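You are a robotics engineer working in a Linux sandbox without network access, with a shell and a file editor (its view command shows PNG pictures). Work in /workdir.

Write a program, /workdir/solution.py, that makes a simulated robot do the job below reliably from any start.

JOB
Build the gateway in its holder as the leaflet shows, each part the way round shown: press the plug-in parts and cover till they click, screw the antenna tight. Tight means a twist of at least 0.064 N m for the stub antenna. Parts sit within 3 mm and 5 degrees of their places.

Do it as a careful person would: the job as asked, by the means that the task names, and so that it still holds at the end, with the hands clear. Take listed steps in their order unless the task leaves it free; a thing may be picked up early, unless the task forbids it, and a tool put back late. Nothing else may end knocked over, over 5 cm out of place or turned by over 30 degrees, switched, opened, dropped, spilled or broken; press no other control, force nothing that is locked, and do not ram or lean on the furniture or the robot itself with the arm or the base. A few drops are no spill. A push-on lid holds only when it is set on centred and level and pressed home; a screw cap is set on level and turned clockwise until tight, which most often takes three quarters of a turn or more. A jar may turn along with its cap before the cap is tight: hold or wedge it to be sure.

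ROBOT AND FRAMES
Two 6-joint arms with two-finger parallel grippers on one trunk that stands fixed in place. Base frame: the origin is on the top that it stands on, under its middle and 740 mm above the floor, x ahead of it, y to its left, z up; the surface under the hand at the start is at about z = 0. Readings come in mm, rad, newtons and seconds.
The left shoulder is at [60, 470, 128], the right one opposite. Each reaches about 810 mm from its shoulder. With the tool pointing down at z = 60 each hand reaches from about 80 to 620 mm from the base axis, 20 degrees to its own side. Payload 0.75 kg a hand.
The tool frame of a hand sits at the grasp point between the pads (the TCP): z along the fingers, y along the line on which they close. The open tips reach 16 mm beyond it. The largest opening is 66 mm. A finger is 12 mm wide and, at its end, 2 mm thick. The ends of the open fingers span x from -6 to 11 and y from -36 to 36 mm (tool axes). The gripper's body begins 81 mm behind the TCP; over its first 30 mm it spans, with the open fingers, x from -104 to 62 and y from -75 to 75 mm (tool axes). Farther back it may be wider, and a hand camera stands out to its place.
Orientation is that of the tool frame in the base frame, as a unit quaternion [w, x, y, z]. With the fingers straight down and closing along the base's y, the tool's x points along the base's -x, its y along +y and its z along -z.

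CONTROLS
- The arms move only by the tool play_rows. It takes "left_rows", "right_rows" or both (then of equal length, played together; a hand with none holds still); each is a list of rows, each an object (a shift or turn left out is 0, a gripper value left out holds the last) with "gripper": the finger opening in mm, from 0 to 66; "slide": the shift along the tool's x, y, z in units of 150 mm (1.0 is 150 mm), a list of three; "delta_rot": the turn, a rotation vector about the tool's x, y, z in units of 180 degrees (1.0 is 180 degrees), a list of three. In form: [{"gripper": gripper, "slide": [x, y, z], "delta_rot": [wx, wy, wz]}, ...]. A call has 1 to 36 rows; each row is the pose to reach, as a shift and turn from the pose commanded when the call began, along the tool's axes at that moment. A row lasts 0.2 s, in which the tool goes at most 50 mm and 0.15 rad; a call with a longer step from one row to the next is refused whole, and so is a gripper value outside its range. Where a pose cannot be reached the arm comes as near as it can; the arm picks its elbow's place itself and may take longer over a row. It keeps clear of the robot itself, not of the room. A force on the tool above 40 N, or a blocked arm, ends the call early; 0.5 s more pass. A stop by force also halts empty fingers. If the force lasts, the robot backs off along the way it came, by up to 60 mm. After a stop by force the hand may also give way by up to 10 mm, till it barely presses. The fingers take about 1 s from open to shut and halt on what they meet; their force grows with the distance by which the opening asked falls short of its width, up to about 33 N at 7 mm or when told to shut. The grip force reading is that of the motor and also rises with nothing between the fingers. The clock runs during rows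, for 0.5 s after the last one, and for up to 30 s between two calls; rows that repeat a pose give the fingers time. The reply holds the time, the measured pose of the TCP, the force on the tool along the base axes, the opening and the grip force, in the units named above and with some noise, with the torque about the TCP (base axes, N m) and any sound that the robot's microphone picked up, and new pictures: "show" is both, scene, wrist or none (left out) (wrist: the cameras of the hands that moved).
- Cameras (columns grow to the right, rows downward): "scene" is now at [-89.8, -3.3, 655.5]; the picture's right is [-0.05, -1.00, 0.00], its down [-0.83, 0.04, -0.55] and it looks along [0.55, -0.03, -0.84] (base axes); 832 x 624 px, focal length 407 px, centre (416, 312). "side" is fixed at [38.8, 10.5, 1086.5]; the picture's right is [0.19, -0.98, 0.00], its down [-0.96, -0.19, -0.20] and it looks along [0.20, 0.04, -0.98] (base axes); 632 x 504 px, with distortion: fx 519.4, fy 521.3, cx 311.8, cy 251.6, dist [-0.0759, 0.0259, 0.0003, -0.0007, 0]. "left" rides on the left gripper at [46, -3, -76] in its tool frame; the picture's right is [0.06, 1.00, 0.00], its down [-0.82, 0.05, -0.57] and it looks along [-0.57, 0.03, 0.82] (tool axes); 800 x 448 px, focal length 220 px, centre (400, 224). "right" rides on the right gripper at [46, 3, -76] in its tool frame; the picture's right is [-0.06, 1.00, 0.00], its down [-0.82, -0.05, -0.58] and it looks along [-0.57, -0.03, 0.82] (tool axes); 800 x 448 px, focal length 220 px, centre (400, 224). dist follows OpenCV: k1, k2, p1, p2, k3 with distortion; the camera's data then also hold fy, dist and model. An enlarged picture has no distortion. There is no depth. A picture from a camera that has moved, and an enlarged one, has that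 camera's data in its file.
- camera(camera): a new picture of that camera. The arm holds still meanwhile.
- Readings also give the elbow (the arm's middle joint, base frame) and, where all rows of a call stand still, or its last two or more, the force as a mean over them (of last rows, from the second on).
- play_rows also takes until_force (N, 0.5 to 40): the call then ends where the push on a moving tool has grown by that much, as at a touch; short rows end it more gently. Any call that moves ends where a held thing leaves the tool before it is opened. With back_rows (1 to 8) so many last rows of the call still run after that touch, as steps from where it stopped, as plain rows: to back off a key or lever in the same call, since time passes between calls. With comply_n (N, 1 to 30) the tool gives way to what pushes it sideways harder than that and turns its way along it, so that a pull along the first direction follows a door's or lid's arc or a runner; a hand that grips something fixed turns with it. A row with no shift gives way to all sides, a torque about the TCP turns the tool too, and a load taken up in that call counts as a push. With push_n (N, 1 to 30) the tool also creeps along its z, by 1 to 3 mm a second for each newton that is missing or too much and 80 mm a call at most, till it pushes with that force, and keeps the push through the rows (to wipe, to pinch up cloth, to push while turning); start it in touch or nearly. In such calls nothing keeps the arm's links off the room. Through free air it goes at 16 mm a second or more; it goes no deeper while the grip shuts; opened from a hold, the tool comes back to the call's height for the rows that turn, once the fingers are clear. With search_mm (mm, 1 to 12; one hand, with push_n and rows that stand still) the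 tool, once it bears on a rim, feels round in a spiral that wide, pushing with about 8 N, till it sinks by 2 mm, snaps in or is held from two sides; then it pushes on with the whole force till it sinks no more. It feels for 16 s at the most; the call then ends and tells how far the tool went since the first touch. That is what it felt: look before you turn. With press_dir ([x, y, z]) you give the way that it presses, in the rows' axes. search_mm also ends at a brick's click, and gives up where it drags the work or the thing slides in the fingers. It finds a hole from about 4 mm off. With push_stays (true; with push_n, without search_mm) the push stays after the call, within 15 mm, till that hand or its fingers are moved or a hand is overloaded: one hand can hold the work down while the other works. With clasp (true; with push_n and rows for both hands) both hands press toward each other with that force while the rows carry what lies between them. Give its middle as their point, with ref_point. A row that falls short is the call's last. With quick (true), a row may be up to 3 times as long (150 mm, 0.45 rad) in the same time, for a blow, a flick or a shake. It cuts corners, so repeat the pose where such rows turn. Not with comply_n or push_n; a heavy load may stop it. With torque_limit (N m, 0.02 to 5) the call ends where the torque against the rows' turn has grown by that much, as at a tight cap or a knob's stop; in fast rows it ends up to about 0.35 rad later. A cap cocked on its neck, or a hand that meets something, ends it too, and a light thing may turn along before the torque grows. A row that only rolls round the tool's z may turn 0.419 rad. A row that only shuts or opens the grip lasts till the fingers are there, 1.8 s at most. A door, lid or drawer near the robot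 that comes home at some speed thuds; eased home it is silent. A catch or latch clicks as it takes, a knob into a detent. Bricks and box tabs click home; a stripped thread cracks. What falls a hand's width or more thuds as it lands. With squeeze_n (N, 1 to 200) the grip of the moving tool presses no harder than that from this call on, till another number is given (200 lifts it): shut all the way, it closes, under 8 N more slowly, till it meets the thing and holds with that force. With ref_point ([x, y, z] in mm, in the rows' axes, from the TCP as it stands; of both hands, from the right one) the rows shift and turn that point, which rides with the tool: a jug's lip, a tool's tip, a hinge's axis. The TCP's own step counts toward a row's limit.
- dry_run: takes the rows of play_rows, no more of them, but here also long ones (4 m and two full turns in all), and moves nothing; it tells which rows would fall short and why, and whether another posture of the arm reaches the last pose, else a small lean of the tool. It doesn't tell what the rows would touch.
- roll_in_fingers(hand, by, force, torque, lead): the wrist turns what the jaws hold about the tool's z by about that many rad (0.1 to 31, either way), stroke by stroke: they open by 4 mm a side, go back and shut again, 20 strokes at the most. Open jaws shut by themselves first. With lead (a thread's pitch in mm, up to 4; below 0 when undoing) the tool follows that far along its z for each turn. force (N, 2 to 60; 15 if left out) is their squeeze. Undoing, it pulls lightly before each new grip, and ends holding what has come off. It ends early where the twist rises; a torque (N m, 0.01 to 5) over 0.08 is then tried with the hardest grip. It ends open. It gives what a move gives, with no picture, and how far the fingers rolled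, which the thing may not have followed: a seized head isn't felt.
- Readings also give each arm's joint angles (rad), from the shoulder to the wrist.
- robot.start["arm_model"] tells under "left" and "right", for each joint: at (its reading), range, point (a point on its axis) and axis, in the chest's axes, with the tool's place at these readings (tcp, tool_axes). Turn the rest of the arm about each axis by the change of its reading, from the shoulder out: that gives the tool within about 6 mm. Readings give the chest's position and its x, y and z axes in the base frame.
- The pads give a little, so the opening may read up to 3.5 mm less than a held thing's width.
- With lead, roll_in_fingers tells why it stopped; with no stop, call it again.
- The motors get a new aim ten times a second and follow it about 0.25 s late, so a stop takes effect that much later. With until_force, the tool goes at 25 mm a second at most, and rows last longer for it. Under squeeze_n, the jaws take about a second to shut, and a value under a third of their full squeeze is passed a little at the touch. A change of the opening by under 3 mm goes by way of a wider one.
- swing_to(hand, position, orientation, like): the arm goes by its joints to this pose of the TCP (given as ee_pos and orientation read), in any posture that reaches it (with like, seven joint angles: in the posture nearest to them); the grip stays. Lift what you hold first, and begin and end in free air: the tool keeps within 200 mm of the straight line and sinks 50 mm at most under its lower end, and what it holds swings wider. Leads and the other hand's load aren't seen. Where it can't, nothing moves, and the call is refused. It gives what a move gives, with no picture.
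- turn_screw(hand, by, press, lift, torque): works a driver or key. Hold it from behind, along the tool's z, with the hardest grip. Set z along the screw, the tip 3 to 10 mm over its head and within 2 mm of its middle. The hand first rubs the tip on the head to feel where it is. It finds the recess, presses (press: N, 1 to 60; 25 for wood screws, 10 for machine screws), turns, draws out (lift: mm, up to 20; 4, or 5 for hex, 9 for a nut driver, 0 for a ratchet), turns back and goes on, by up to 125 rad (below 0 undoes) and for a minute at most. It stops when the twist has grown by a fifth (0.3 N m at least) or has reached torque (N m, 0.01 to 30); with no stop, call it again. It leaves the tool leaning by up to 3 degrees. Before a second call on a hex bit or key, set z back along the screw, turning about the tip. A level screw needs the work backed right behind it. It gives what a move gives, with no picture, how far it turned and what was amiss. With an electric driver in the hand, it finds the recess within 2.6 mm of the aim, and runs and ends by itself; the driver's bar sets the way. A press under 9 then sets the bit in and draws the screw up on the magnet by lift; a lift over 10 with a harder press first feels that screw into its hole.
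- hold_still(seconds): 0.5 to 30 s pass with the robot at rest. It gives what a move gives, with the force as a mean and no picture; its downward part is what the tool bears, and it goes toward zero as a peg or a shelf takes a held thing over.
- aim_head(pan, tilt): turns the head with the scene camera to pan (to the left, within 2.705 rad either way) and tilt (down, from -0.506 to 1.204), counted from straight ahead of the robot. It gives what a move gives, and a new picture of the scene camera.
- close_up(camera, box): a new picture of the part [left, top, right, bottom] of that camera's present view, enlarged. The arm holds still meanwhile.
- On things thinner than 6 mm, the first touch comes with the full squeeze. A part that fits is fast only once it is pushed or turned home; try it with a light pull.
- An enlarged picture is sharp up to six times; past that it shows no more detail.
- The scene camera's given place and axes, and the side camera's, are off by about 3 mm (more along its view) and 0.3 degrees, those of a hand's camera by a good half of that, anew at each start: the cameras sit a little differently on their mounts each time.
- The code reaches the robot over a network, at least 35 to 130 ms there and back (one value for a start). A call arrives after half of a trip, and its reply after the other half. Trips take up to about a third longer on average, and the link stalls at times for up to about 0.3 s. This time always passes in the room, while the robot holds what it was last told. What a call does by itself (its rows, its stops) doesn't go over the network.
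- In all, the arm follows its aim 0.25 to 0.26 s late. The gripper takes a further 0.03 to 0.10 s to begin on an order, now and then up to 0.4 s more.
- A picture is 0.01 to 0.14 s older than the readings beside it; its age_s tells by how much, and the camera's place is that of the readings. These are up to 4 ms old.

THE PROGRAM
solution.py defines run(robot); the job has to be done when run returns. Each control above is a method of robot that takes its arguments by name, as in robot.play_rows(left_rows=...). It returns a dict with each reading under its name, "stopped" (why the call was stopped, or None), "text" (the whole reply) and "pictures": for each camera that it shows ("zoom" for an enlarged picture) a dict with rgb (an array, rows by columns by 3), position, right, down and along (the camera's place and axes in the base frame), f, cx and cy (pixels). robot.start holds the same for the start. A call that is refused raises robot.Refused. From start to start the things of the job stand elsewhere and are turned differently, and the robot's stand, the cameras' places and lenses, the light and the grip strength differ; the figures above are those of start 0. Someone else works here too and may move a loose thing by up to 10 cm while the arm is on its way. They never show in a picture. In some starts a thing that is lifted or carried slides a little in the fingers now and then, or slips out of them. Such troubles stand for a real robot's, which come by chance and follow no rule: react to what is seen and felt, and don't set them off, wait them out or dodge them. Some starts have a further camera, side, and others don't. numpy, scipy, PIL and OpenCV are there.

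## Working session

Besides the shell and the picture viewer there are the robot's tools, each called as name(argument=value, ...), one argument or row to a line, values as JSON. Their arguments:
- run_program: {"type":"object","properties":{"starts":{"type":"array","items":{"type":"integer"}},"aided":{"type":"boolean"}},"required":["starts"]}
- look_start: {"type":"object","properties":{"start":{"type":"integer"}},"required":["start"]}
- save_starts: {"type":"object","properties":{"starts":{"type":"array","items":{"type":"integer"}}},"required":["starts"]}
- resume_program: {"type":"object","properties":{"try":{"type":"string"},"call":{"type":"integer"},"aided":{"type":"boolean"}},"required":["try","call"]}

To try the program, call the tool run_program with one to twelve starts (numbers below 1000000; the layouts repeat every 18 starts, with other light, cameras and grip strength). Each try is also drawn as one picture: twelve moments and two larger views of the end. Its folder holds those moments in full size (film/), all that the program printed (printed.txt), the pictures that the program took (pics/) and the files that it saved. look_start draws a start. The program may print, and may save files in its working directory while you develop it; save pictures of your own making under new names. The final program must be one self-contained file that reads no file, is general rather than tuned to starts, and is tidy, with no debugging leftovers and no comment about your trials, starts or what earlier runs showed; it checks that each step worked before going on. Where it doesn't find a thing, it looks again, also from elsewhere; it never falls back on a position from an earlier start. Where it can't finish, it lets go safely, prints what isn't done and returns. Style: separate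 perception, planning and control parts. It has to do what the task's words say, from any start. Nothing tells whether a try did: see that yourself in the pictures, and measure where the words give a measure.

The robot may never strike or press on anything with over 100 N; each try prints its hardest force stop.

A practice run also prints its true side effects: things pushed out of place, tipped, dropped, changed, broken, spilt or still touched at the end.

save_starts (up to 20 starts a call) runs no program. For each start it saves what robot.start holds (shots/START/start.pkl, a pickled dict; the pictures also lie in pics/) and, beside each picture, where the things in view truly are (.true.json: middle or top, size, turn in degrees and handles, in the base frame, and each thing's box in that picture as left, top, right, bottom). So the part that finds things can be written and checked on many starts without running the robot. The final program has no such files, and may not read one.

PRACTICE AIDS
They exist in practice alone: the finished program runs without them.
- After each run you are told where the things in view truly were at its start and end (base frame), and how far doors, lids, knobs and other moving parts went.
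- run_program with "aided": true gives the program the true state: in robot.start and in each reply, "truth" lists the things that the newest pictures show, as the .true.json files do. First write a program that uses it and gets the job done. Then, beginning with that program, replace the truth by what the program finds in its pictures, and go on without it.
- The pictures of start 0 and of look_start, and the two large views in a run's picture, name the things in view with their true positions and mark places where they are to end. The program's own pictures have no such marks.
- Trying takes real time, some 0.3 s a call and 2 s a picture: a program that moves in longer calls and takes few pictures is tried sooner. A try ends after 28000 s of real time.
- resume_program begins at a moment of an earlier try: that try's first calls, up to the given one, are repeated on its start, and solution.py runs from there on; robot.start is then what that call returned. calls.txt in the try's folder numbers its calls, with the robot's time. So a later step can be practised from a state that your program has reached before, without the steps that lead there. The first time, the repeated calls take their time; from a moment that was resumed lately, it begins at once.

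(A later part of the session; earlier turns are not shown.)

```bash
cd /workdir; cat src/f_eyes.py src/g_plan.py
```

```text
# ======================================================================================
# Perception: taking pictures for a purpose
# ======================================================================================


class Eyes:
    """The scene camera and the two hand cameras."""

    def __init__(self, robot):
        self.robot = robot
        pictures = robot.start["pictures"]
        self.balance = {name: white_balance(picture) for name, picture in pictures.items()}
        self.lenses = {name: View(picture) for name, picture in pictures.items()}
        self.mounts = {}

    def whole(self, camera, camera_pose=None):
        return View(self.robot.camera(camera=camera)["pictures"][camera], self.balance[camera], camera_pose)

    def close_up(self, camera, points, camera_pose=None, most=6.0):
        """An enlarged view that holds the given points."""
        lens = self.lenses[camera]
        pixels = lens.pixels(apply(inverse(lens.pose if camera_pose is None else camera_pose), points))
        low, high = np.clip(pixels.min(0), 0, lens.size), np.clip(pixels.max(0), 0, lens.size)
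        half = lens.size / 2 * np.clip(((high - low) / lens.size).max(), 1 / most, 1)
        if half[0] > 0.45 * lens.size[0]:
            return self.whole(camera, camera_pose)
        middle = np.clip((low + high) / 2, half, lens.size - half)
        box = [int(round(side)) for side in np.r_[middle - half, middle + half]]
        return View(self.robot.close_up(camera=camera, box=box)["pictures"]["zoom"], self.balance[camera], camera_pose)

    def find_mount(self, arm):
        """Works out where a hand's camera sits from how it sees the fingers. The arm is still where it began."""
        told = inverse(arm.reading) @ self.lenses[arm.side].pose
        fingers = finger_model(arm.gap)
        tips = around(FINGERTIP, (12, arm.gap / 2 + 10, 12))
        sights = [(View(self.robot.start["pictures"][arm.side], self.balance[arm.side], told), ()),
                  (self.close_up(arm.side, tips, told), ())]
        rough = Fit(fingers, sights[:1], np.eye(4), stiffness(3, 0.2), (12, 8, 5, 3), up=-UP)
        fit = Fit(fingers, sights, rough.pose, stiffness(3, 0.2), (5, 3), prior=np.eye(4), up=-UP)
        self.mounts[arm.side] = inverse(fit.pose) @ told

    def from_hand(self, arm, points=None, most=6.0):
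        """A view of a hand's camera, and the fingers that stand in it."""
        tool = arm.tool
        camera_pose = tool @ self.mounts[arm.side]
        view = self.whole(arm.side, camera_pose) if points is None else self.close_up(arm.side, points, camera_pose, most)
        return view, [(finger_model(arm.gap), tool)]

    def lying(self, arm, thing, things):
        """The pose of a loose thing under a hand, or None if it is not there."""
        kind, middle = thing.kind, apply(thing.pose, thing.kind.middle)
        leeway = 18
        view, fingers = self.from_hand(arm, around(middle, np.r_[[0.4 * kind.span + leeway] * 2, kind.size[2] / 2]))
        others = fingers + placed(things, without=thing)
        guesses = [thing.pose] + (resting_poses(kind, np.r_[middle[:2], kind.lowest(thing.pose)]) if kind.small else [])
        sighting = recognise(view, kind, guesses, leeway, others, height_doubt=8.0)
        if not sighting.sure:
            return None
        fit = Fit(kind.model, [(view, others)], sighting.pose, stiffness(8, 6), (5, 3), spacing=4.0)
        return kind.tidied(fit.pose)

    def again(self, arm, kind, place, others=()):
        """The fit of a thing that a hand's camera saw a moment ago."""
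        view, fingers = self.from_hand(arm, apply(place, around(kind.middle, kind.size / 2 + 7)))
        return Fit(kind.model, [(view, fingers + list(others))], place, stiffness(3, 2), (14, 8, 5, 3), spacing=4.0)

    def held(self, arm, kind, in_tool):
        """The fit of a part in the fingers, starting from its expected pose in the tool's frame."""
        expected = arm.tool @ in_tool
        view, fingers = self.from_hand(arm, apply(expected, around(kind.middle, kind.size / 2 + 7)))
        weights = stiffness((3, 0.7, 3), (2, 6, 2), arm.tool)
        rough = Sighting(view, kind, expected, fingers, 3.0)
        fits = [Fit(kind.model, [(view, fingers)], start, weights, reaches, prior=expected, spacing=4.0)
                for start, reaches in ((expected, (16, 9, 5, 3)), (rough.pose, (5, 3)))]
        return max(fits, key=lambda fit: fit.score)

    def fixed(self, arm, kind, place, load=(), leeway=0):
        """The fit of a thing whose true pose is known, as a hand's camera shows it."""
        view, fingers = self.from_hand(arm, apply(place, around(kind.middle, kind.size / 2 + 4 + leeway)))
        others = fingers + list(load)
        starts = [place]
        if leeway:
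            starts.append(Patch(view, apply(place, kind.middle), kind.span, leeway, others).slide(kind, place)[1])
        weights = stiffness(leeway + 2, 3 if leeway else 0.7)
        reaches = (20, 12, 7, 4, 3) if leeway else (7, 4, 3)
        return max((Fit(kind.model, [(view, others)], start, weights, reaches, prior=place) for start in starts),
                   key=lambda fit: fit.support)


def around(point, reach):
    """The corners of a box about a point."""
    return point + np.array(list(itertools.product((-1, 1), repeat=3))) * reach


def placed(things, without=None):
    return [(thing.kind.model, thing.pose) for thing in things if thing.pose is not None and thing is not without]


def levelled(view, kind, place):
    """A big thing's pose, laid flat on the table and still in the same line of sight."""
    middle = view.on_level(view.project(apply(place, kind.middle)), kind.middle[2])
    return kind.resting(np.eye(4), heading(place[:3, 0]), np.r_[middle[:2], 0.0])


class Search:
    """Looks for lost things in what one camera shows."""

    def __init__(self, views, close_up, things, fixtures):
        self.view, self.close_up, self.things, self.fixtures = views[0], close_up, things, fixtures
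        self.map = ColourMap(views)
        for model, place in fixtures:
            self.map.explain(model, place, wholly=True)
        for thing in things:
            if thing.pose is not None and not thing.fitted:
                self.map.explain(thing.kind.model, thing.pose, wholly=not thing.kind.small)

    def find(self, thing):
        kind = thing.kind
        for spot in self.map.spots(kind, 4):
            others = placed(self.things) + self.fixtures
            view, sighting = self.leaflet(spot) if kind is LEAFLET else self.part(kind, spot, others)
            if sighting.sure and not self.is_taken(kind, sighting.pose):
                thing.pose = sighting.pose if kind.small else levelled(view, kind, sighting.pose)
                self.map.explain(kind.model, thing.pose, wholly=not kind.small)
                return

    def part(self, kind, spot, others):
        leeway = 25 if kind.small else 55
        view = self.close_up(around(spot + UP * kind.middle[2], np.r_[[0.4 * kind.span + leeway] * 2, 0]))
        return view, recognise(view, kind, resting_poses(kind, spot), leeway, others)

    def leaflet(self, spot):
        for leeway in (200, 60):
            facing = heading(spot) - 90
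            guesses = [LEAFLET.resting(np.eye(4), facing + yaw, spot) for yaw in range(-45, 46, 5)]
            sighting = recognise(self.view, LEAFLET, guesses, leeway)
            spot = np.r_[apply(sighting.pose, LEAFLET.middle)[:2], 0.0]
        return self.view, sighting

    def is_taken(self, kind, place):
        middle = apply(place, kind.middle)
        return any(np.linalg.norm(apply(thing.pose, thing.kind.middle) - middle) < 9
                   for thing in self.things if thing.pose is not None and thing.kind.small)


# ======================================================================================
# Planning: reach, clearance, grips and routes
# ======================================================================================

FAR = 30.0
LOOK_BACK = {True: 40.0, False: 60.0}
HOVER = 28.0
STEEPEST = 56.0


class Chain:
    """An arm's kinematics. The joints are waist, shoulder and elbow, and the wrist's twist, pitch and roll."""

    LOW, HIGH = np.array([-2.4, -1.0, 0.36, -1.7, 0.25, -2.93]), np.array([2.4, 1.35, 2.75, 1.7, 2.1, 2.93])

    def __init__(self, description, chest):
        points = np.vstack([np.array(description["point"], float)[[1, 3, 5]], description["tcp"]])
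        self.base = chest @ shift(*points[0])
        self.upper, self.fore, self.hand = (float(length) for length in np.linalg.norm(np.diff(points, axis=0), axis=1))
        self.shoulder, self.to_base = self.base[:3, 3], inverse(self.base)

    def tool_at(self, joints):
        waist, shoulder, elbow, twist, pitch, roll = np.degrees(joints)
        return (self.base @ about("z", waist) @ about("y", shoulder) @ shift(z=self.upper) @ about("y", elbow)
                @ shift(z=self.fore) @ about("z", twist) @ about("y", pitch) @ about("z", roll) @ shift(z=self.hand))

    def joints_for(self, tool):
        """The joints for a pose; for one beyond reach, those of the stretched arm."""
        local = self.to_base @ tool
        x, y, z = local[:3, 3] - self.hand * local[:3, 2]
        waist, out = math.atan2(y, x), math.hypot(x, y)
        cosine = (out ** 2 + z ** 2 - self.upper ** 2 - self.fore ** 2) / (2 * self.upper * self.fore)
        elbow = math.acos(max(-1.0, min(cosine, 1.0)))
        shoulder = math.atan2(out, z) - math.atan2(self.fore * math.sin(elbow), self.upper + self.fore * math.cos(elbow))
        rest = (turn((0, 0, waist)) @ turn((0, shoulder + elbow, 0))).T @ local[:3, :3]
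        return np.array([waist, shoulder, elbow, math.atan2(rest[1, 2], rest[0, 2]),
                         math.acos(max(-1.0, min(rest[2, 2], 1.0))), math.atan2(rest[2, 1], -rest[2, 0])])

    def strain(self, joints):
        """A cost that grows near the limits of the joints and is infinite beyond them."""
        spare = np.minimum(joints - self.LOW, self.HIGH - joints)
        return math.inf if spare.min() < 0 else float(np.sum(np.maximum(1 - spare / 0.4, 0) ** 2) * 3)


class Bulk:
    """A model's solids and points on their edges, for measuring clearance."""

    def __init__(self, model, spacing):
        solids = [solid for solid in model.solids if not solid.flat]
        self.normals = np.vstack([solid.normals for solid in solids])
        self.offsets = np.concatenate([solid.offsets for solid in solids])
        self.firsts = np.cumsum([0] + [len(solid.offsets) for solid in solids[:-1]])
        self.points = model.skin(spacing)
        self.low, self.high = self.points.min(0) - FAR, self.points.max(0) + FAR

    def distance(self, points):
        near = points[np.all((points > self.low) & (points < self.high), axis=1)]
        if not len(near):
            return FAR
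        return min(FAR, float(np.maximum.reduceat(near @ self.normals.T - self.offsets, self.firsts, axis=1).min()))

    def clearance(self, other, other_in_self):
        return min(self.distance(apply(other_in_self, other.points)),
                   other.distance(apply(inverse(other_in_self), self.points)))


@functools.lru_cache(maxsize=None)
def bulk_of(kind):
    return Bulk(kind.bulk, 3.0 if kind.small else 20.0 if kind is LEAFLET else 6.0)


@functools.lru_cache(maxsize=None)
def finger_bulk(gap):
    return Bulk(finger_model(gap), 4.0)


GRIPPER_BULK = Bulk(gripper_model(), 14.0)


class Room:
    """All that a hand has to keep clear of."""

    def __init__(self, stand, things, without=None, offset=np.eye(4)):
        self.obstacles = [(stand, inverse(offset))] + [(bulk_of(thing.kind), inverse(offset @ thing.pose))
                                                       for thing in things
                                                       if thing.pose is not None and thing is not without]

    def clearance(self, bulk, place, floor=0.0):
        points = apply(place, bulk.points)
        nearest = float(points[:, 2].min()) - floor
        for obstacle, to_obstacle in self.obstacles:
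            nearest = min(nearest, obstacle.clearance(bulk, to_obstacle @ place))
        return min(nearest, FAR)

    def crowding(self, tool, gap, floor=0.0):
        """A cost that grows as a hand comes near things and is infinite where it would touch them."""
        fingers = self.clearance(finger_bulk(round(gap)), tool, floor)
        body = self.clearance(GRIPPER_BULK, tool, floor + 3)
        if fingers < 0.3 or body < 4:
            return math.inf
        return 4 * max(1 - fingers / 4, 0) ** 2 + 6 * max(1 - body / 22, 0) ** 2


class Grip:
    """One way to hold a part: the tool's pose in the part's frame."""

    def __init__(self, tool, width, spare, cost):
        self.tool, self.width, self.spare, self.cost = tool, width, spare, cost
        self.axial = lean(-tool[:3, 2]) < 1


@functools.lru_cache(maxsize=None)
def grips_of(kind):
    grips, over = [], about("y", 180)
    for rank, (centre, axis, width, spare) in enumerate(kind.holds):
        yaws = range(0, 360, 30) if kind is ANTENNA else (90, 270) if axis == "x" else (0, 180)
        tilts = range(-180, 180, 10) if kind.small else range(-30, 31, 10)
        for yaw, tilt in itertools.product(yaws, (0, -40, 40, -50, 50, -90, 90) if kind is ANTENNA else tilts):
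            corner = 5 * abs(math.sin(math.radians(tilt))) * (abs(tilt) <= 60)
            tip = FINGERTIP * (0, 0, 1) if kind is ANTENNA and not tilt else FINGERTIP
            tool = shift(*centre) @ shift(z=corner) @ about("z", yaw) @ over @ about("y", tilt) @ shift(*-tip)
            if bulk_of(kind).clearance(finger_bulk(round(width + 4)), tool) > 0:
                cost = rank * (0.5 if kind.holds[0][1] != axis else 4) + min(abs(tilt), 60) ** 2 / 800
                grips.append(Grip(tool, width, spare, cost + (12 if kind is ANTENNA and tilt else 0)))
    return grips


class Move:
    """How one arm takes a part from where it lies to its seat, or else to a better place on the table."""

    def __init__(self, arm, grip, target, final, cost):
        self.arm, self.grip, self.target, self.final, self.cost = arm, grip, target, final, cost
        self.opening = self.release = grip.width + 6


def is_upright(tool):
    """Whether a tool points down steeply enough, with its fingers about level."""
    return tool[2, 2] < -math.cos(math.radians(STEEPEST)) and abs(tool[2, 1]) < 0.55


def look_pose(kind, grasp):
    return grasp @ shift(z=-LOOK_BACK[kind.small])


def seats_of(kind, seat):
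    """The poses in which a part sits the right way round in its seat."""
    return [seat @ about("z", yaw) for yaw in range(0, 360, 30 if kind is ANTENNA else kind.period)]


def offset_from(kind, seat, place):
    """How far a part is from its seat: sideways (mm), upward (mm) and by turn (degrees)."""
    local = inverse(seat) @ place
    axis = kind.axis
    angle = (min(apart(other, place)[1] for other in seats_of(kind, seat)) if axis is None
             else math.degrees(math.acos(np.clip(local[axis, axis], -1, 1))))
    step = apply(local, kind.middle) - kind.middle
    return float(np.linalg.norm(step[:2])), float(step[2]), angle


def is_in_guides(kind, seat, place):
    """Whether a small part stands in its socket or on its post, so that it only needs to be made fast."""
    aside, above, angle = offset_from(kind, seat, place)
    slack = 2.0 if kind is ANTENNA else 1.0
    return kind.small and aside < 1.8 * slack and angle < 4 * slack and above < kind.entry + 1


class Planner:
    """Chooses the arm, the grip and, where no single move will do, a place to set the part down between."""

    def __init__(self, arms, stand, things):
        self.arms, self.stand, self.things = arms, Bulk(stand, 15.0), things

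    def room(self, without=None, offset=np.eye(4)):
        return Room(self.stand, self.things, without, offset)

    def reach(self, arm, grip, kind, place):
        """The cost of holding a part at a pose and above it, leaving aside what is in the way."""
        tool = place @ grip.tool
        if not is_upright(tool):
            return math.inf
        poses = (tool, look_pose(kind, tool), shift(z=kind.entry + HOVER) @ tool)
        return max(arm.chain.strain(arm.aim(p)) for p in poses) + lean(-tool[:3, 2]) ** 2 / 1500

    def ways(self, kind, places, room, spare):
        """All moves that can hold a part at one of these poses, by (arm, grip)."""
        moves = {}
        for arm, grip in itertools.product(self.arms, grips_of(kind)):
            costs = [self.reach(arm, grip, kind, place) for place in places]
            for cost, place in sorted(zip(costs, places), key=lambda option: option[0])[:4]:
                if cost < math.inf:
                    tool, floor = place @ grip.tool, min(kind.lowest(place), 6.0)
                    cost += max(room.crowding(p, grip.width + spare, floor) for p in (tool, tool @ shift(z=-20)))
                if cost < math.inf and ((arm, grip) not in moves or cost < moves[arm, grip].cost):
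                    moves[arm, grip] = Move(arm, grip, place, True, cost)
        return moves

    def plan(self, part, seat, bare, near=None, offset=np.eye(4)):
        """The next move for a part, or None. near is an arm that had best stay as it stands."""
        kind, room = part.kind, self.room(part)
        source_room = self.room(part, offset)
        picks = self.ways(kind, [part.pose], source_room, 6)
        for move in picks.values():
            move.cost += move.grip.cost
            if near is not None:
                move.cost += 4 if move.arm is not near else min(apart(part.pose @ move.grip.tool, near.tool)[1] / 12, 4)
        seated = is_in_guides(kind, seat, part.pose)
        fits = self.ways(kind, [part.pose] if seated else seats_of(kind, seat), room, 4)
        moves = [Move(*key, fits[key].target, True, picks[key].cost + fits[key].cost) for key in picks if key in fits]
        if picks and not seated and min((move.cost for move in moves), default=math.inf) > (40 if kind is ANTENNA else 9):
            moves += self.detours(part, picks, fits, room, bare, needed=not moves)
        if not moves:
            return None
        move = min(moves, key=lambda m: m.cost)
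        move.opening = self.opening(move.grip, part.pose, source_room, move.grip.spare)
        move.release = self.opening(move.grip, move.target, room, 12)
        return move

    @staticmethod
    def opening(grip, place, room, most):
        """How wide the fingers may open round a part without coming near other things."""
        for spare in range(most, 6, -3):
            if room.clearance(finger_bulk(min(round(grip.width + spare), 66)), place @ grip.tool, -FAR) > 3:
                return grip.width + spare
        return grip.width + 6

    def detours(self, part, picks, fits, room, bare, needed):
        """Moves that stand a part where it can be taken to its seat, or else lay it where it can be stood up."""
        kind, found = part.kind, []
        stages = [(kind.rests[0], list(fits.values()))] if kind is not ANTENNA else []
        for rest in kind.rests[1:] if needed else ():
            for side in (rest, inverse(rest)):
                stages.append((side, [Move(arm, grip, None, False, 8) for arm in self.arms for grip in grips_of(kind)
                                      if is_upright(grip.tool) and is_upright(side @ grip.tool)
                                      and (kind is not ANTENNA or (arm, grip) in fits)]))
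        for rest, onward in stages:
            legs = [sorted((m for m in picks.values() if is_upright(rest @ m.grip.tool)), key=lambda m: m.cost)[:10],
                    sorted(onward, key=lambda m: m.cost + m.grip.cost)[:16]]
            if all(legs) and not found:
                found = self.stagings(kind, rest, legs, room, bare)
        return found

    def stagings(self, kind, rest, legs, room, bare):
        """Moves to bare spots where one of the first leg's grips sets a part down and one of the second's takes it."""
        spots = [np.array([x, y, 0.0]) for x in range(70, 500, 35) for y in range(-420, 421, 35)]
        spots = [spot for spot in spots if all(any(200 < np.linalg.norm((spot - m.arm.chain.shoulder)[:2]) < 570
                                                   for m in leg) for leg in legs)]
        spots = [spot for spot in spots if bare(spot, 0.5 * kind.span + 14)]
        options, found = [], []
        for spot, yaw in itertools.product(spots[::len(spots) // 24 + 1], range(0, 360, 30)):
            place = kind.resting(rest, yaw, spot)
            ranked = [sorted(((m.cost + extra * m.grip.cost + self.reach(m.arm, m.grip, kind, place), m) for m in leg),
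                             key=lambda entry: entry[0])[:3] for extra, leg in enumerate(legs)]
            options.append((sum(leg[0][0] for leg in ranked), place, ranked))
        for _, place, ranked in sorted(options, key=lambda option: option[0])[:50]:
            best = [min(((cost + room.crowding(place @ m.grip.tool, m.grip.width + 12), m) for cost, m in leg),
                        key=lambda entry: entry[0]) for leg in ranked]
            cost = best[0][0] + best[1][0] + 4 * (1 - room.clearance(bulk_of(kind), place, -FAR) / FAR)
            if cost < math.inf:
                found.append(Move(best[0][1].arm, best[0][1].grip, place, False, cost + 6))
        return found

    def route(self, arm, tool, gap, part=None, in_tool=None):
        """Joint waypoints from where an arm is to a pose, clear of everything, or None."""
        room, start, end = self.room(part), arm.joints, arm.aim(tool)
        bulks = [(finger_bulk(round(gap)), np.eye(4)), (GRIPPER_BULK, np.eye(4))]
        bulks += [] if part is None else [(bulk_of(part.kind), in_tool)]
        best, best_spare = None, -math.inf
        for height, radius in ((0, 700), (110, 700), (130, 470), (180, 470), (130, 370), (220, 330), (330, 300)):
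            waypoints = [start, self.drawn_in(arm, start, height, radius), self.drawn_in(arm, end, height, radius), end]
            poses = [arm.chain.tool_at(joints + arm.offsets) for a, b in zip(waypoints, waypoints[1:])
                     for joints in np.linspace(a, b, int(np.abs(b - a) @ (500, 500, 400, 120, 120, 80) / 25) + 2)[1:]]
            spare = math.inf
            for place in poses:
                wanted = min(22, 2 + 0.35 * min(apart(place, arm.tool)[0], apart(place, tool)[0]))
                spare = min([spare] + [room.clearance(bulk, place @ inner, 6.0) - wanted for bulk, inner in bulks])
                if spare < best_spare:
                    break
            if spare >= 0:
                return waypoints[1:]
            if spare > best_spare:
                best, best_spare = waypoints[1:], spare
        return best if best_spare > -14 else None

    @staticmethod
    def drawn_in(arm, joints, height, radius):
        """Joints that lift the tool to a height and bring it within a radius of the shoulder and within reach."""
        tool = arm.chain.tool_at(joints + arm.offsets)
        outward = (tool[:3, 3] - arm.chain.shoulder) * (1, 1, 0)
        distance = np.linalg.norm(outward)
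        if tool[2, 3] >= height and distance <= radius:
            return joints
        for inward in np.arange(max(distance - radius, 0), distance - 150, 12):
            drawn = arm.aim(shift(*(UP * max(height - tool[2, 3], 0) - unit(outward) * inward)) @ tool)
            if arm.chain.strain(drawn) < math.inf and np.abs(drawn - joints).max() < 1.8:
                return drawn
        return joints
```

```bash
cd /workdir; cat src/h_arm.py src/i_job.py dev/probe.py; cat dev/x6.py
```

```text
# ======================================================================================
# Control
# ======================================================================================


class Setback(Exception):
    """A step did not work out; the job goes on from a safe state."""


def eased(start, end, shares):
    return [start + (end - start) * share for share in shares]


class Arm:
    """One arm with soft joints.

    Its readings differ from the truth by small joint offsets, which the hand's camera measures. Each joint also
    trails its command by an amount that depends on the way it last moved.
    """

    RUN_UP = 0.008

    def __init__(self, robot, side):
        self.robot, self.side = robot, side
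        chest = pose(np.array(robot.start["chest axes"], float).T, robot.start["chest position"])
        self.chain = Chain(robot.start["arm_model"][side], chest)
        self.offsets, self.calibrated = np.zeros(6), False
        self.trims = np.zeros((2, 6))
        self.note(robot.start)
        self.command, self.goal, self.in_step = self.joints, self.joints, False

    def note(self, reply):
        w, x, y, z = reply[self.side + "_orientation"]
        self.reading = pose(Rotation.from_quat([x, y, z, w]).as_matrix(), reply[self.side + "_ee_pos"])
        self.joints = self.chain.joints_for(self.reading)
        self.gap, self.force = float(reply[self.side + "_finger_gap"]), np.array(reply[self.side + "_wrist_force"])
        self.reply = reply

    @property
    def tool(self):
        """The true pose of the tool."""
        return self.chain.tool_at(self.joints + self.offsets)

    def aim(self, tool):
        """The joint readings at which the tool truly has this pose."""
        return self.chain.joints_for(tool) - self.offsets

    def calibrate(self, tool):
        """Takes this for the tool's present true pose."""
        self.offsets = (self.chain.joints_for(tool) - self.joints + math.pi) % (2 * math.pi) - math.pi
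        self.calibrated = True

    def lead(self, joints, sense=0):
        """How far the command must lie beyond joints that arrive in the given senses; 0 pushes neither way."""
        radius = np.linalg.norm((self.chain.tool_at(joints)[:3, 3] - self.chain.shoulder)[:2])
        sag = np.array([0, -0.04 * radius, -10.5, 0, 0, 0]) / 1000
        friction = np.array([4.5, 0.027 * radius, 7.5, 2.5, 2.5, 4.5]) / 1000
        return sag + sense * friction + (self.trims[0] * (1 - sense) + self.trims[1] * (1 + sense)) / 2

    def play(self, commands, gap=None, quick=False, **options):
        """Sends joint commands as rows, with more rows between those that lie too far apart."""
        longest, widest = (130, 0.42) if quick else (45, 0.14)
        rows, last = [], self.command
        for command in commands:
            distance, angle = apart(self.chain.tool_at(last), self.chain.tool_at(command))
            rows += list(np.linspace(last, command, int(max(distance / longest, math.radians(angle) / widest)) + 2)[1:])
            last = command
        for first in range(0, len(rows), 36):
            origin = inverse(self.chain.tool_at(self.command))
            steps = [origin @ self.chain.tool_at(command) for command in rows[first:first + 36]]
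            steps = [{"slide": (step[:3, 3] / 150).tolist(), "delta_rot": (turn_vector(step) / math.pi).tolist(),
                      **({} if gap is None else {"gripper": float(np.clip(gap, 0, 66))})} for step in steps]
            self.note(self.robot.play_rows(**{self.side + "_rows": steps}, **({"quick": True} if quick else {}), **options))
            self.command = rows[first:first + 36][-1]
            if self.reply["stopped"] or "out of reach" in self.reply["text"]:
                self.lose_step()
                raise Setback(f"the {self.side} arm was stopped: {self.reply['stopped'] or 'out of reach'}")

    def lose_step(self):
        """After the robot has moved by itself, its command is only roughly known."""
        self.goal, self.in_step = self.joints, False
        self.command = self.joints + self.lead(self.joints)

    def get_in_step(self):
        """Gives an absolute command, so that the rows' origin is known exactly. The hand must be in free air."""
        if not self.in_step:
            command = self.joints + self.lead(self.joints)
            place = self.chain.tool_at(command)
            x, y, z, w = Rotation.from_matrix(place[:3, :3]).as_quat()
            self.note(self.robot.swing_to(hand=self.side, position=place[:3, 3].tolist(), orientation=[w, x, y, z],
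                                          like=self.reply[self.side + "_joint angles"]))
            self.command, self.goal, self.in_step = command, self.joints, True

    def commands_along(self, path):
        """Commands that take the joints along a path in which each keeps to one sense."""
        change = path[-1] - self.goal
        sense, self.goal = np.sign(change) * (np.abs(change) > 0.001), path[-1]
        return [joints + self.lead(joints, sense) for joints in path]

    def travel(self, waypoints, gap=None, stride=55.0):
        """Goes quickly by way of joint waypoints, starting and ending gently."""
        self.get_in_step()
        corners = np.array([self.goal] + list(waypoints))
        lengths = np.abs(np.diff(corners, axis=0)) * (500, 450, 350, 200, 220, 160)
        marks = np.r_[0, np.cumsum(np.linalg.norm(lengths, axis=1) + 1e-6)]
        shares = np.linspace(0, 1, int(marks[-1] / stride) + 4)[1:]
        shares = (shares + shares ** 2 * (3 - 2 * shares)) / 2
        path = np.array([np.interp(shares * marks[-1], marks, column) for column in corners.T]).T
        commands = [command for joints in path for command in self.commands_along([joints])]
        self.play(commands + commands[-1:], gap, quick=True)

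    def line(self, tool, stride):
        """Joints along the straight line from the last goal to a pose."""
        start = self.chain.tool_at(self.goal + self.offsets)
        step = difference(tool, start)
        count = int(max(np.linalg.norm(step[:3]) / stride, np.linalg.norm(step[3:]) / 0.1)) + 1
        path = [self.aim(nudged(start, step * share)) for share in np.linspace(0, 1, count + 1)[1:]]
        if np.abs(np.diff([self.goal] + path, axis=0)).max() > 0.6 or path[-1][2] + self.offsets[2] < 0.05:
            raise Setback(f"the {self.side} arm cannot reach that far")
        return path

    def glide(self, tool, gap=None, stride=12.0):
        commands = self.commands_along(self.line(tool, stride))
        self.play(commands[:-1] + eased(([self.command] + commands)[-2], commands[-1], (0.6, 0.88, 1)), gap)

    def settle(self, tool, onward, tolerance, gap=None):
        """Comes to rest exactly at a pose, each time by the same short run-up in the sense in which it is to go on."""
        goal = self.aim(tool)
        sense = np.where(self.aim(shift(*onward) @ tool) > goal - 0.0005, 1, -1)
        command = goal + self.lead(goal, sense)
        swing = self.lead(goal, sense) - self.lead(goal, -sense) + sense * self.RUN_UP
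        rows = self.commands_along(self.line(tool, 12))[:-1]
        for gain in (0.8, 0.6, 0.5, 0.4, 0.4, 0.4, 0.4):
            self.play(rows + [command - swing * share for share in (1, 1, 0.5, 0)], gap)
            command, rows = command + gain * np.clip(goal - self.joints, -0.008, 0.008), []
            if self.miss(tool) < tolerance:
                break
        side = (sense > 0).astype(int), np.arange(6)
        self.trims[side] = np.clip(self.trims[side] + 0.7 * (command - goal - self.lead(goal, sense)), -0.012, 0.012)
        self.goal = goal

    def miss(self, tool):
        """How far the fingertips are from where this pose has them; their height counts less."""
        step = difference(self.tool @ shift(*FINGERTIP), tool @ shift(*FINGERTIP))
        return float(np.linalg.norm(step * (1, 1, 0.4, 20, 20, 20)))

    def set_gap(self, gap):
        """Moves the fingers once the arm has stopped pushing, since their motion would shake it onward."""
        self.relax()
        self.play([self.command], gap)

    def relax(self):
        """Stops pushing on whatever the hand touches."""
        self.goal = self.joints
        self.play(eased(self.command, self.joints + self.lead(self.joints), (0.5, 1)))

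# ======================================================================================
# The job
# ======================================================================================

ATTEMPTS = 8
DOWN = np.array([0.0, 0.0, -10.0])


class Job:
    def __init__(self, robot):
        self.robot, self.eyes = robot, Eyes(robot)
        self.arms = [Arm(robot, side) for side in ("left", "right")]
        self.leaflet, self.holder = Thing(LEAFLET), Thing(HOLDER)
        self.parts = [Thing(kind, seat) for kind, seat in STEPS]
        self.things = [self.leaflet, self.holder] + self.parts
        self.stand = stand_model([arm.chain.shoulder for arm in self.arms], self.eyes.lenses["scene"].pose[:3, 3])
        self.planner = Planner(self.arms, self.stand, self.things)
        self.working, self.map = set(self.arms), None

    def do(self):
        for arm in self.arms:
            self.eyes.find_mount(arm)
        self.survey()
        for part in self.parts:
            for _ in range(ATTEMPTS):
                self.advance(part)
                if part.fitted:
                    break

    def park(self, arm):
        if arm in self.working:
            side = math.copysign(1, arm.chain.shoulder[1])
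            self.go(arm, shift(*(arm.chain.shoulder + (200, 40 * side, 170))) @ about("y", 180), 66)
            self.working.discard(arm)

    def go(self, arm, tool, gap, part=None, in_tool=None):
        waypoints = self.planner.route(arm, tool, max(gap, arm.gap), part, in_tool)
        if waypoints is None:
            raise Setback("no clear way for the hand")
        self.working.add(arm)
        arm.travel(waypoints, gap if part is None else None, 55.0 if part is None else 40.0)

    def survey(self):
        for arm in self.arms:
            self.park(arm)
        view = self.eyes.whole("scene")
        search = Search([view], functools.partial(self.eyes.close_up, "scene"), self.things, [(self.stand, np.eye(4))])
        order = [LEAFLET, HOLDER, BOARD, COVER, ANTENNA, INPUT, RADIO, RELAY, CELL, SIGNAL, POWER]
        for thing in sorted(self.things, key=lambda t: order.index(t.kind)):
            if thing.pose is None:
                search.find(thing)
        self.map = search.map

    def assembly(self, for_kind=None):
        """What has been built so far as one kind of thing, with most trust in what the next part goes onto."""
        model = Model()
        model.add(HOLDER.model, np.eye(4), 1.0 if for_kind in (None, BOARD, COVER) else 0.1)
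        for part in self.parts:
            if part.fitted:
                model.add(part.kind.model, part.seat, 0.5 if part.kind.small else 1.0)
        return Kind("gateway", model, {})

    def take_bearings(self, arm, for_kind=None, load=(), leeway=0):
        """Measures where the tool truly is from how its camera sees the holder."""
        fit = self.eyes.fixed(arm, self.assembly(for_kind), self.holder.pose, load, leeway)
        if fit.score < 0.35:
            raise Setback("the hand's camera does not make out the holder")
        arm.calibrate(self.holder.pose @ inverse(fit.pose) @ arm.tool)

    def employ(self, arm):
        for other in self.arms:
            if other is not arm:
                self.park(other)
        if not arm.calibrated:
            toward = (self.holder.pose[:3, 3] - arm.chain.shoulder) * (1, 1, 0)
            spot = arm.chain.shoulder * (1, 1, 0) + unit(toward) * min(np.linalg.norm(toward) - 10, 520) + UP * 125
            self.go(arm, shift(*spot) @ about("z", heading(toward)) @ about("y", 180), 66)
            self.take_bearings(arm, leeway=30)

    def advance(self, part):
        move = self.inspect(part)
        in_tool = self.pick(part, move)
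        if move.final:
            self.fit(part, move, in_tool)
        else:
            self.set_down(part, move, in_tool)

    def inspect(self, part):
        """Brings a hand over a part, and settles on a move from what that hand's camera shows."""
        seat = self.holder.pose @ part.seat
        move = self.planner.plan(part, seat, self.map.is_bare)
        surveyed = apply(part.pose, part.kind.middle)
        for _ in range(4):
            if move is None:
                raise Setback(f"no way to grip the {part.kind.name}")
            arm = move.arm
            self.employ(arm)
            self.go(arm, look_pose(part.kind, part.pose @ move.grip.tool), min(move.grip.width + 30, 66))
            part.pose = self.eyes.lying(arm, part, self.things)
            if part.pose is None:
                raise Setback(f"the {part.kind.name} is not where it was")
            drift = apply(part.pose, part.kind.middle) - surveyed
            move = self.planner.plan(part, seat, self.map.is_bare, arm, shift(*drift * (np.linalg.norm(drift) < 15)))
            if move is not None and move.arm is arm:
                distance, angle = apart(look_pose(part.kind, part.pose @ move.grip.tool), arm.tool)
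                if distance < 30 and angle < 16:
                    return move
        raise Setback(f"the {part.kind.name} does not keep still")

    def pick(self, part, move):
        """Grips and lifts a part. Gives its pose in the tool's frame."""
        arm, kind = move.arm, part.kind
        grasp = part.pose @ move.grip.tool
        standoff = FINGERTIP[2] - apply(inverse(move.grip.tool), kind.corners)[:, 2].min() + 4
        standoff, onward = shift(z=-min(standoff, 24)), grasp[:3, 2] * 10
        arm.settle(grasp @ standoff, onward, 2.5, move.opening)
        fit = self.eyes.again(arm, kind, part.pose, placed(self.things, without=part))
        if fit.score < 0.4:
            raise Setback(f"the {kind.name} is no longer under the hand")
        part.pose = fit.pose
        grasp = part.pose @ move.grip.tool
        if arm.miss(grasp @ standoff) > 1.0:
            arm.settle(grasp @ standoff, onward, 1.0)
        arm.glide(grasp, stride=6)
        arm.set_gap(0)
        in_tool = inverse(move.grip.tool)
        in_tool[[0, 2], 3] = apply(inverse(arm.tool), part.pose[:3, 3])[[0, 2]]
        self.check_grip(arm, move.grip)
        arm.glide(shift(z=kind.entry + HOVER) @ grasp, stride=8)
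        self.check_grip(arm, move.grip)
        return in_tool

    @staticmethod
    def check_grip(arm, grip):
        if not -5 < arm.gap - grip.width < 2.5:
            raise Setback("the fingers do not hold the part as planned")

    def measure_hold(self, arm, kind, in_tool):
        fit = self.eyes.held(arm, kind, in_tool)
        if fit.score < 0.35:
            raise Setback(f"the {kind.name} is not seen in the fingers")
        return inverse(arm.tool) @ fit.pose

    def fit(self, part, move, in_tool):
        arm, kind, seat = move.arm, part.kind, move.target
        self.go(arm, shift(z=kind.entry + HOVER) @ seat @ inverse(in_tool), arm.gap, part, in_tool)
        in_tool = self.measure_hold(arm, kind, in_tool)
        self.take_bearings(arm, kind, [(kind.model, arm.tool @ in_tool)], leeway=12)
        arm.settle(shift(z=kind.entry + 4) @ seat @ inverse(in_tool), DOWN, 1.5)
        in_tool = self.measure_hold(arm, kind, in_tool)
        self.take_bearings(arm, kind, [(kind.model, arm.tool @ in_tool)])
        hover = shift(z=kind.entry + 3) @ seat @ inverse(in_tool)
        arm.settle(hover, DOWN, 0.65)
        arm.glide(shift(z=-2) @ seat @ inverse(in_tool), stride=3)
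        self.press(arm, kind, seat, in_tool)
        arm.set_gap(move.grip.width + 5)
        arm.glide(arm.tool @ shift(z=-LOOK_BACK[True]), stride=8)
        part.pose, part.fitted = seat, True

    def press(self, arm, kind, seat, in_tool):
        pass

    def set_down(self, part, move, in_tool):
        pass


def run(robot):
    Job(robot).do()


# ---- development probe (not part of the final program) ----
import time as _time
from PIL import Image as _Image
np.set_printoptions(precision=1, suppress=True, linewidth=200)
_S = dict(n=0, job=None, t0=_time.time())
def _v(a, p=1): return '[' + ' '.join('%.*f' % (p, x) for x in a) + ']'
def _d(step): return _v(step[:3]) + _v(np.degrees(step[3:]))
def _now():
    j = _S['job']; return '%5.1f' % max(a.reply['time_s'] for a in j.arms) if j else ''
def _say(*a): print(_now(), *a, flush=True)
def _over(view, m, T, others, name):
    e = Edges(view, m, T, others, 4); im = np.clip(view.smooth, 0, 255).astype(np.uint8)
    if len(e.points):
        u = view.project(apply(T, e.points)); f, s = e.search(T, 3); r, _ = e.misfit(T, f)
        for a, ss, rr in zip(u, s, r):
            cv2.circle(im, tuple(int(x) for x in np.round((a - .5) * 16)), 12, (0, 255, 255) if ss > .15 and abs(rr) < 1.5 else (255, 0, 255), -1, cv2.LINE_AA, 4)
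    _S['n'] += 1; _Image.fromarray(im).save('o%03d_%s.jpg' % (_S['n'], name.replace(' ', '')), quality=88); return 'o%03d' % _S['n']
def _wrap(cls, name):
    def deco(f):
        old = getattr(cls, name); setattr(cls, name, lambda *a, **k: f(old, *a, **k))
    return deco
@_wrap(Job, '__init__')
def _(old, s, robot): old(s, robot); _S['job'] = s
@_wrap(Eyes, 'from_hand')
def _(old, s, *a, **k): r = old(s, *a, **k); _S['view'] = r; return r
@_wrap(Eyes, 'lying')
def _(old, s, arm, thing, things):
    p0 = thing.pose; r = old(s, arm, thing, things); v, f = _S['view']
    _say(' lying', _over(v, thing.kind.model, p0 if r is None else r, f, 'lying' + thing.kind.name), 'LOST' if r is None else _v(apply(r, thing.kind.middle) - apply(p0, thing.kind.middle)) + ' turn %.0f lean %.1f low %.1f' % (apart(r, p0)[1], lean(r[:3, 2]), thing.kind.lowest(r))); return r
@_wrap(Eyes, 'held')
def _(old, s, arm, kind, in_tool):
    r = old(s, arm, kind, in_tool); v, f = _S['view']
    _say(' held', _over(v, kind.model, r.pose, f, 'held' + kind.name), '%.2f' % r.score, _d(difference(inverse(arm.tool) @ r.pose, in_tool)), 'gap', arm.gap, _true(kind, r.pose)); return r
@_wrap(Eyes, 'fixed')
def _(old, s, arm, kind, place, load=(), leeway=0):
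    r = old(s, arm, kind, place, load, leeway); v, f = _S['view']
    tip = apply(arm.tool, FINGERTIP); step = difference(r.pose, place); step[:3] = apply(r.pose @ inverse(place), tip) - tip
    _say(' fixed', _over(v, kind.model, r.pose, f + list(load), 'fixed'), '%.2f n%.0f' % (r.score, r.support), _d(step), 'doubt', _v(r.doubt(), 2)); return r
@_wrap(Arm, 'settle')
def _(old, s, tool, *a, **k):
    n = _S.get('plays', 0); old(s, tool, *a, **k); _say(' settle x%d' % (_S['plays'] - n), _d(difference(s.tool, tool)))
@_wrap(Arm, 'play')
def _(old, s, *a, **k):
    _S['plays'] = _S.get('plays', 0) + 1
    return old(s, *a, **k)
@_wrap(Planner, 'plan')
def _(old, s, part, *a, **k):
    t = _time.process_time(); m = old(s, part, *a, **k)
    _say('plan', part.kind.name, _v(part.pose[:3, 3], 0), None if m is None else '%s w%.0f open%.0f tilt%.0f %s cost %.1f' % (m.arm.side, m.grip.width, m.opening, lean(-m.grip.tool[:3, 2]), 'seat' if m.final else 'STAGE' + _v(m.target[:3, 3], 0), m.cost), '%.1fs' % (_time.process_time() - t)); return m
import pickle as _pickle
class _Spy:
    def __init__(s, robot, start=None, n=0): s._r = robot; s.start = start or robot.start; s.Refused = robot.Refused; _S['calls'] = n; _S['truth'] = s.start.get('truth'); _S['start'] = s.start
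    def __getattr__(s, name):
        def f(**k):
            r = getattr(s._r, name)(**k); _S['calls'] += 1
            if r.get('pictures'): _S['truth'] = r.get('truth')
            for l in r['text'].split('\n'):
                if not re.match(r'(time_s|left_|right_|chest|head|(left|right) joints allow|truth|\[|\{)', l) and l.strip() and name not in ('camera', 'close_up'): _say('  text:', l[:330])
            return r
        return f
_NAMES = {'cover': 'gateway cover'}
def _true(kind, place):
    """truth of the nearest such thing, against an estimate, both relative to the housing"""
    j = _S['job']; H = [t for t in _S['start'].get('truth') or [] if t['name'] == 'gateway housing']
    T = [t for t in _S['truth'] or [] if t['name'] == _NAMES.get(kind.name, kind.name)]
    if not T or not H: return ''
    H = shift(H[0]['centre'][0] + 1, H[0]['centre'][1], 0) @ about('z', H[0]['yaw'])
    c = apply(H @ inverse(j.holder.pose) @ place, kind.corners); mid = (c.min(0) + c.max(0)) / 2
    t = min(T, key=lambda t: np.linalg.norm(t['centre'] - mid))
    return 'TRUE-est %s yaw %s tilt %s foot %s' % (_v(t['centre'] - mid), t['yaw'], t['tilt'], t['foot_top_z'][0])
def _save(j):
    st = dict(start=_S['start'], calls=_S['calls'], things=[(t.pose, t.fitted) for t in j.things], mounts=j.eyes.mounts, map=j.map,
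              arms=[{k: v for k, v in a.__dict__.items() if k not in ('robot', 'chain')} for a in j.arms], working=[a.side for a in j.working])
    st['map'] = j.map.bare; st['start'] = {**st['start'], 'pictures': {n: {**p, 'rgb': p['rgb']} for n, p in st['start']['pictures'].items()}}
    _pickle.dump(st, open('state_%03d.pkl' % _S['calls'], 'wb')); _say('STATE', _S['calls'])
def _load(robot, path):
    st = _pickle.load(open(path, 'rb')); j = Job(_Spy(robot, st['start'], st['calls']))
    for t, (p, f) in zip(j.things, st['things']): t.pose, t.fitted = p, f
    for a, d in zip(j.arms, st['arms']): a.__dict__.update(d)
    j.eyes.mounts = st['mounts']; j.working = {a for a in j.arms if a.side in st['working']}
    j.map = ColourMap([View(st['start']['pictures']['scene'])]); j.map.bare = st['map']; return j
@_wrap(Job, 'advance')
def _(old, s, part): _save(s); return old(s, part)
_run = run
def run(robot): _run(_Spy(robot))
@_wrap(Arm, 'set_gap')
def _(old, s, gap):
    t = s.tool; old(s, gap); _say(' gap %.0f -> %.1f moved' % (gap, s.gap), _v(difference(_S['relaxed'], t)[:3]), _v(difference(s.tool, _S['relaxed'])[:3]), 'dq', _v((s.command - s.joints) * 1000, 0))
@_wrap(Job, 'pick')
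def _(old, s, part, move):
    r = old(s, part, move); _say(' picked off by', _v((r - inverse(move.grip.tool))[:3, 3])); return r
@_wrap(Arm, 'relax')
def _(old, s): old(s); _S['relaxed'] = s.tool
@_wrap(Eyes, 'again')
def _(old, s, arm, kind, place, others=()):
    r = old(s, arm, kind, place, others); v, f = _S['view']
    _say(' again', _over(v, kind.model, r.pose, f + list(others), 'again' + kind.name), '%.2f' % r.score, _d(difference(r.pose, place))); return r
def run(robot):
    j=Job(_Spy(robot))
    for a in j.arms: j.park(a)
    arm=j.arms[1]; cam=j.eyes.lenses['scene'].pose; out=[]
    for p,flip in(((190,70,200),1),((190,70,200),-1)):
        p=np.array(p,float); y=unit(p-(0,90,0)-cam[:3,3])*flip; z=unit(np.array([0,1.,0])-y*y[1]); T=pose(np.c_[np.cross(y,z),y,z],p)
        print(arm.aim(T),arm.chain.strain(arm.aim(T)))
        j.go(arm,T,20); v=j.eyes.close_up('scene',apply(arm.tool,around(np.array([0,0,-90.]),(130,0,130))))
        xs=np.arange(-130,110,.3); zs=np.arange(-230,30,.3); X,Z=np.meshgrid(xs,zs)
        im=np.clip(v.sample(v.project(apply(arm.tool,np.dstack([X,X*0,Z]))))*1.6,0,255).astype(np.uint8)
        for x in range(-120,110,20): cv2.line(im,(int((x+130)/.3),0),(int((x+130)/.3),2000),(255,255,0),1); cv2.putText(im,str(x),(int((x+130)/.3)+2,12),0,.4,(255,255,255))
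        for z in range(-220,30,20): cv2.line(im,(0,int((z+230)/.3)),(2000,int((z+230)/.3)),(255,255,0),1); cv2.putText(im,str(z),(2,int((z+230)/.3)-2),0,.4,(255,255,255))
        out.append(im)
    _Image.fromarray(np.hstack(out)).save('g.png')
```

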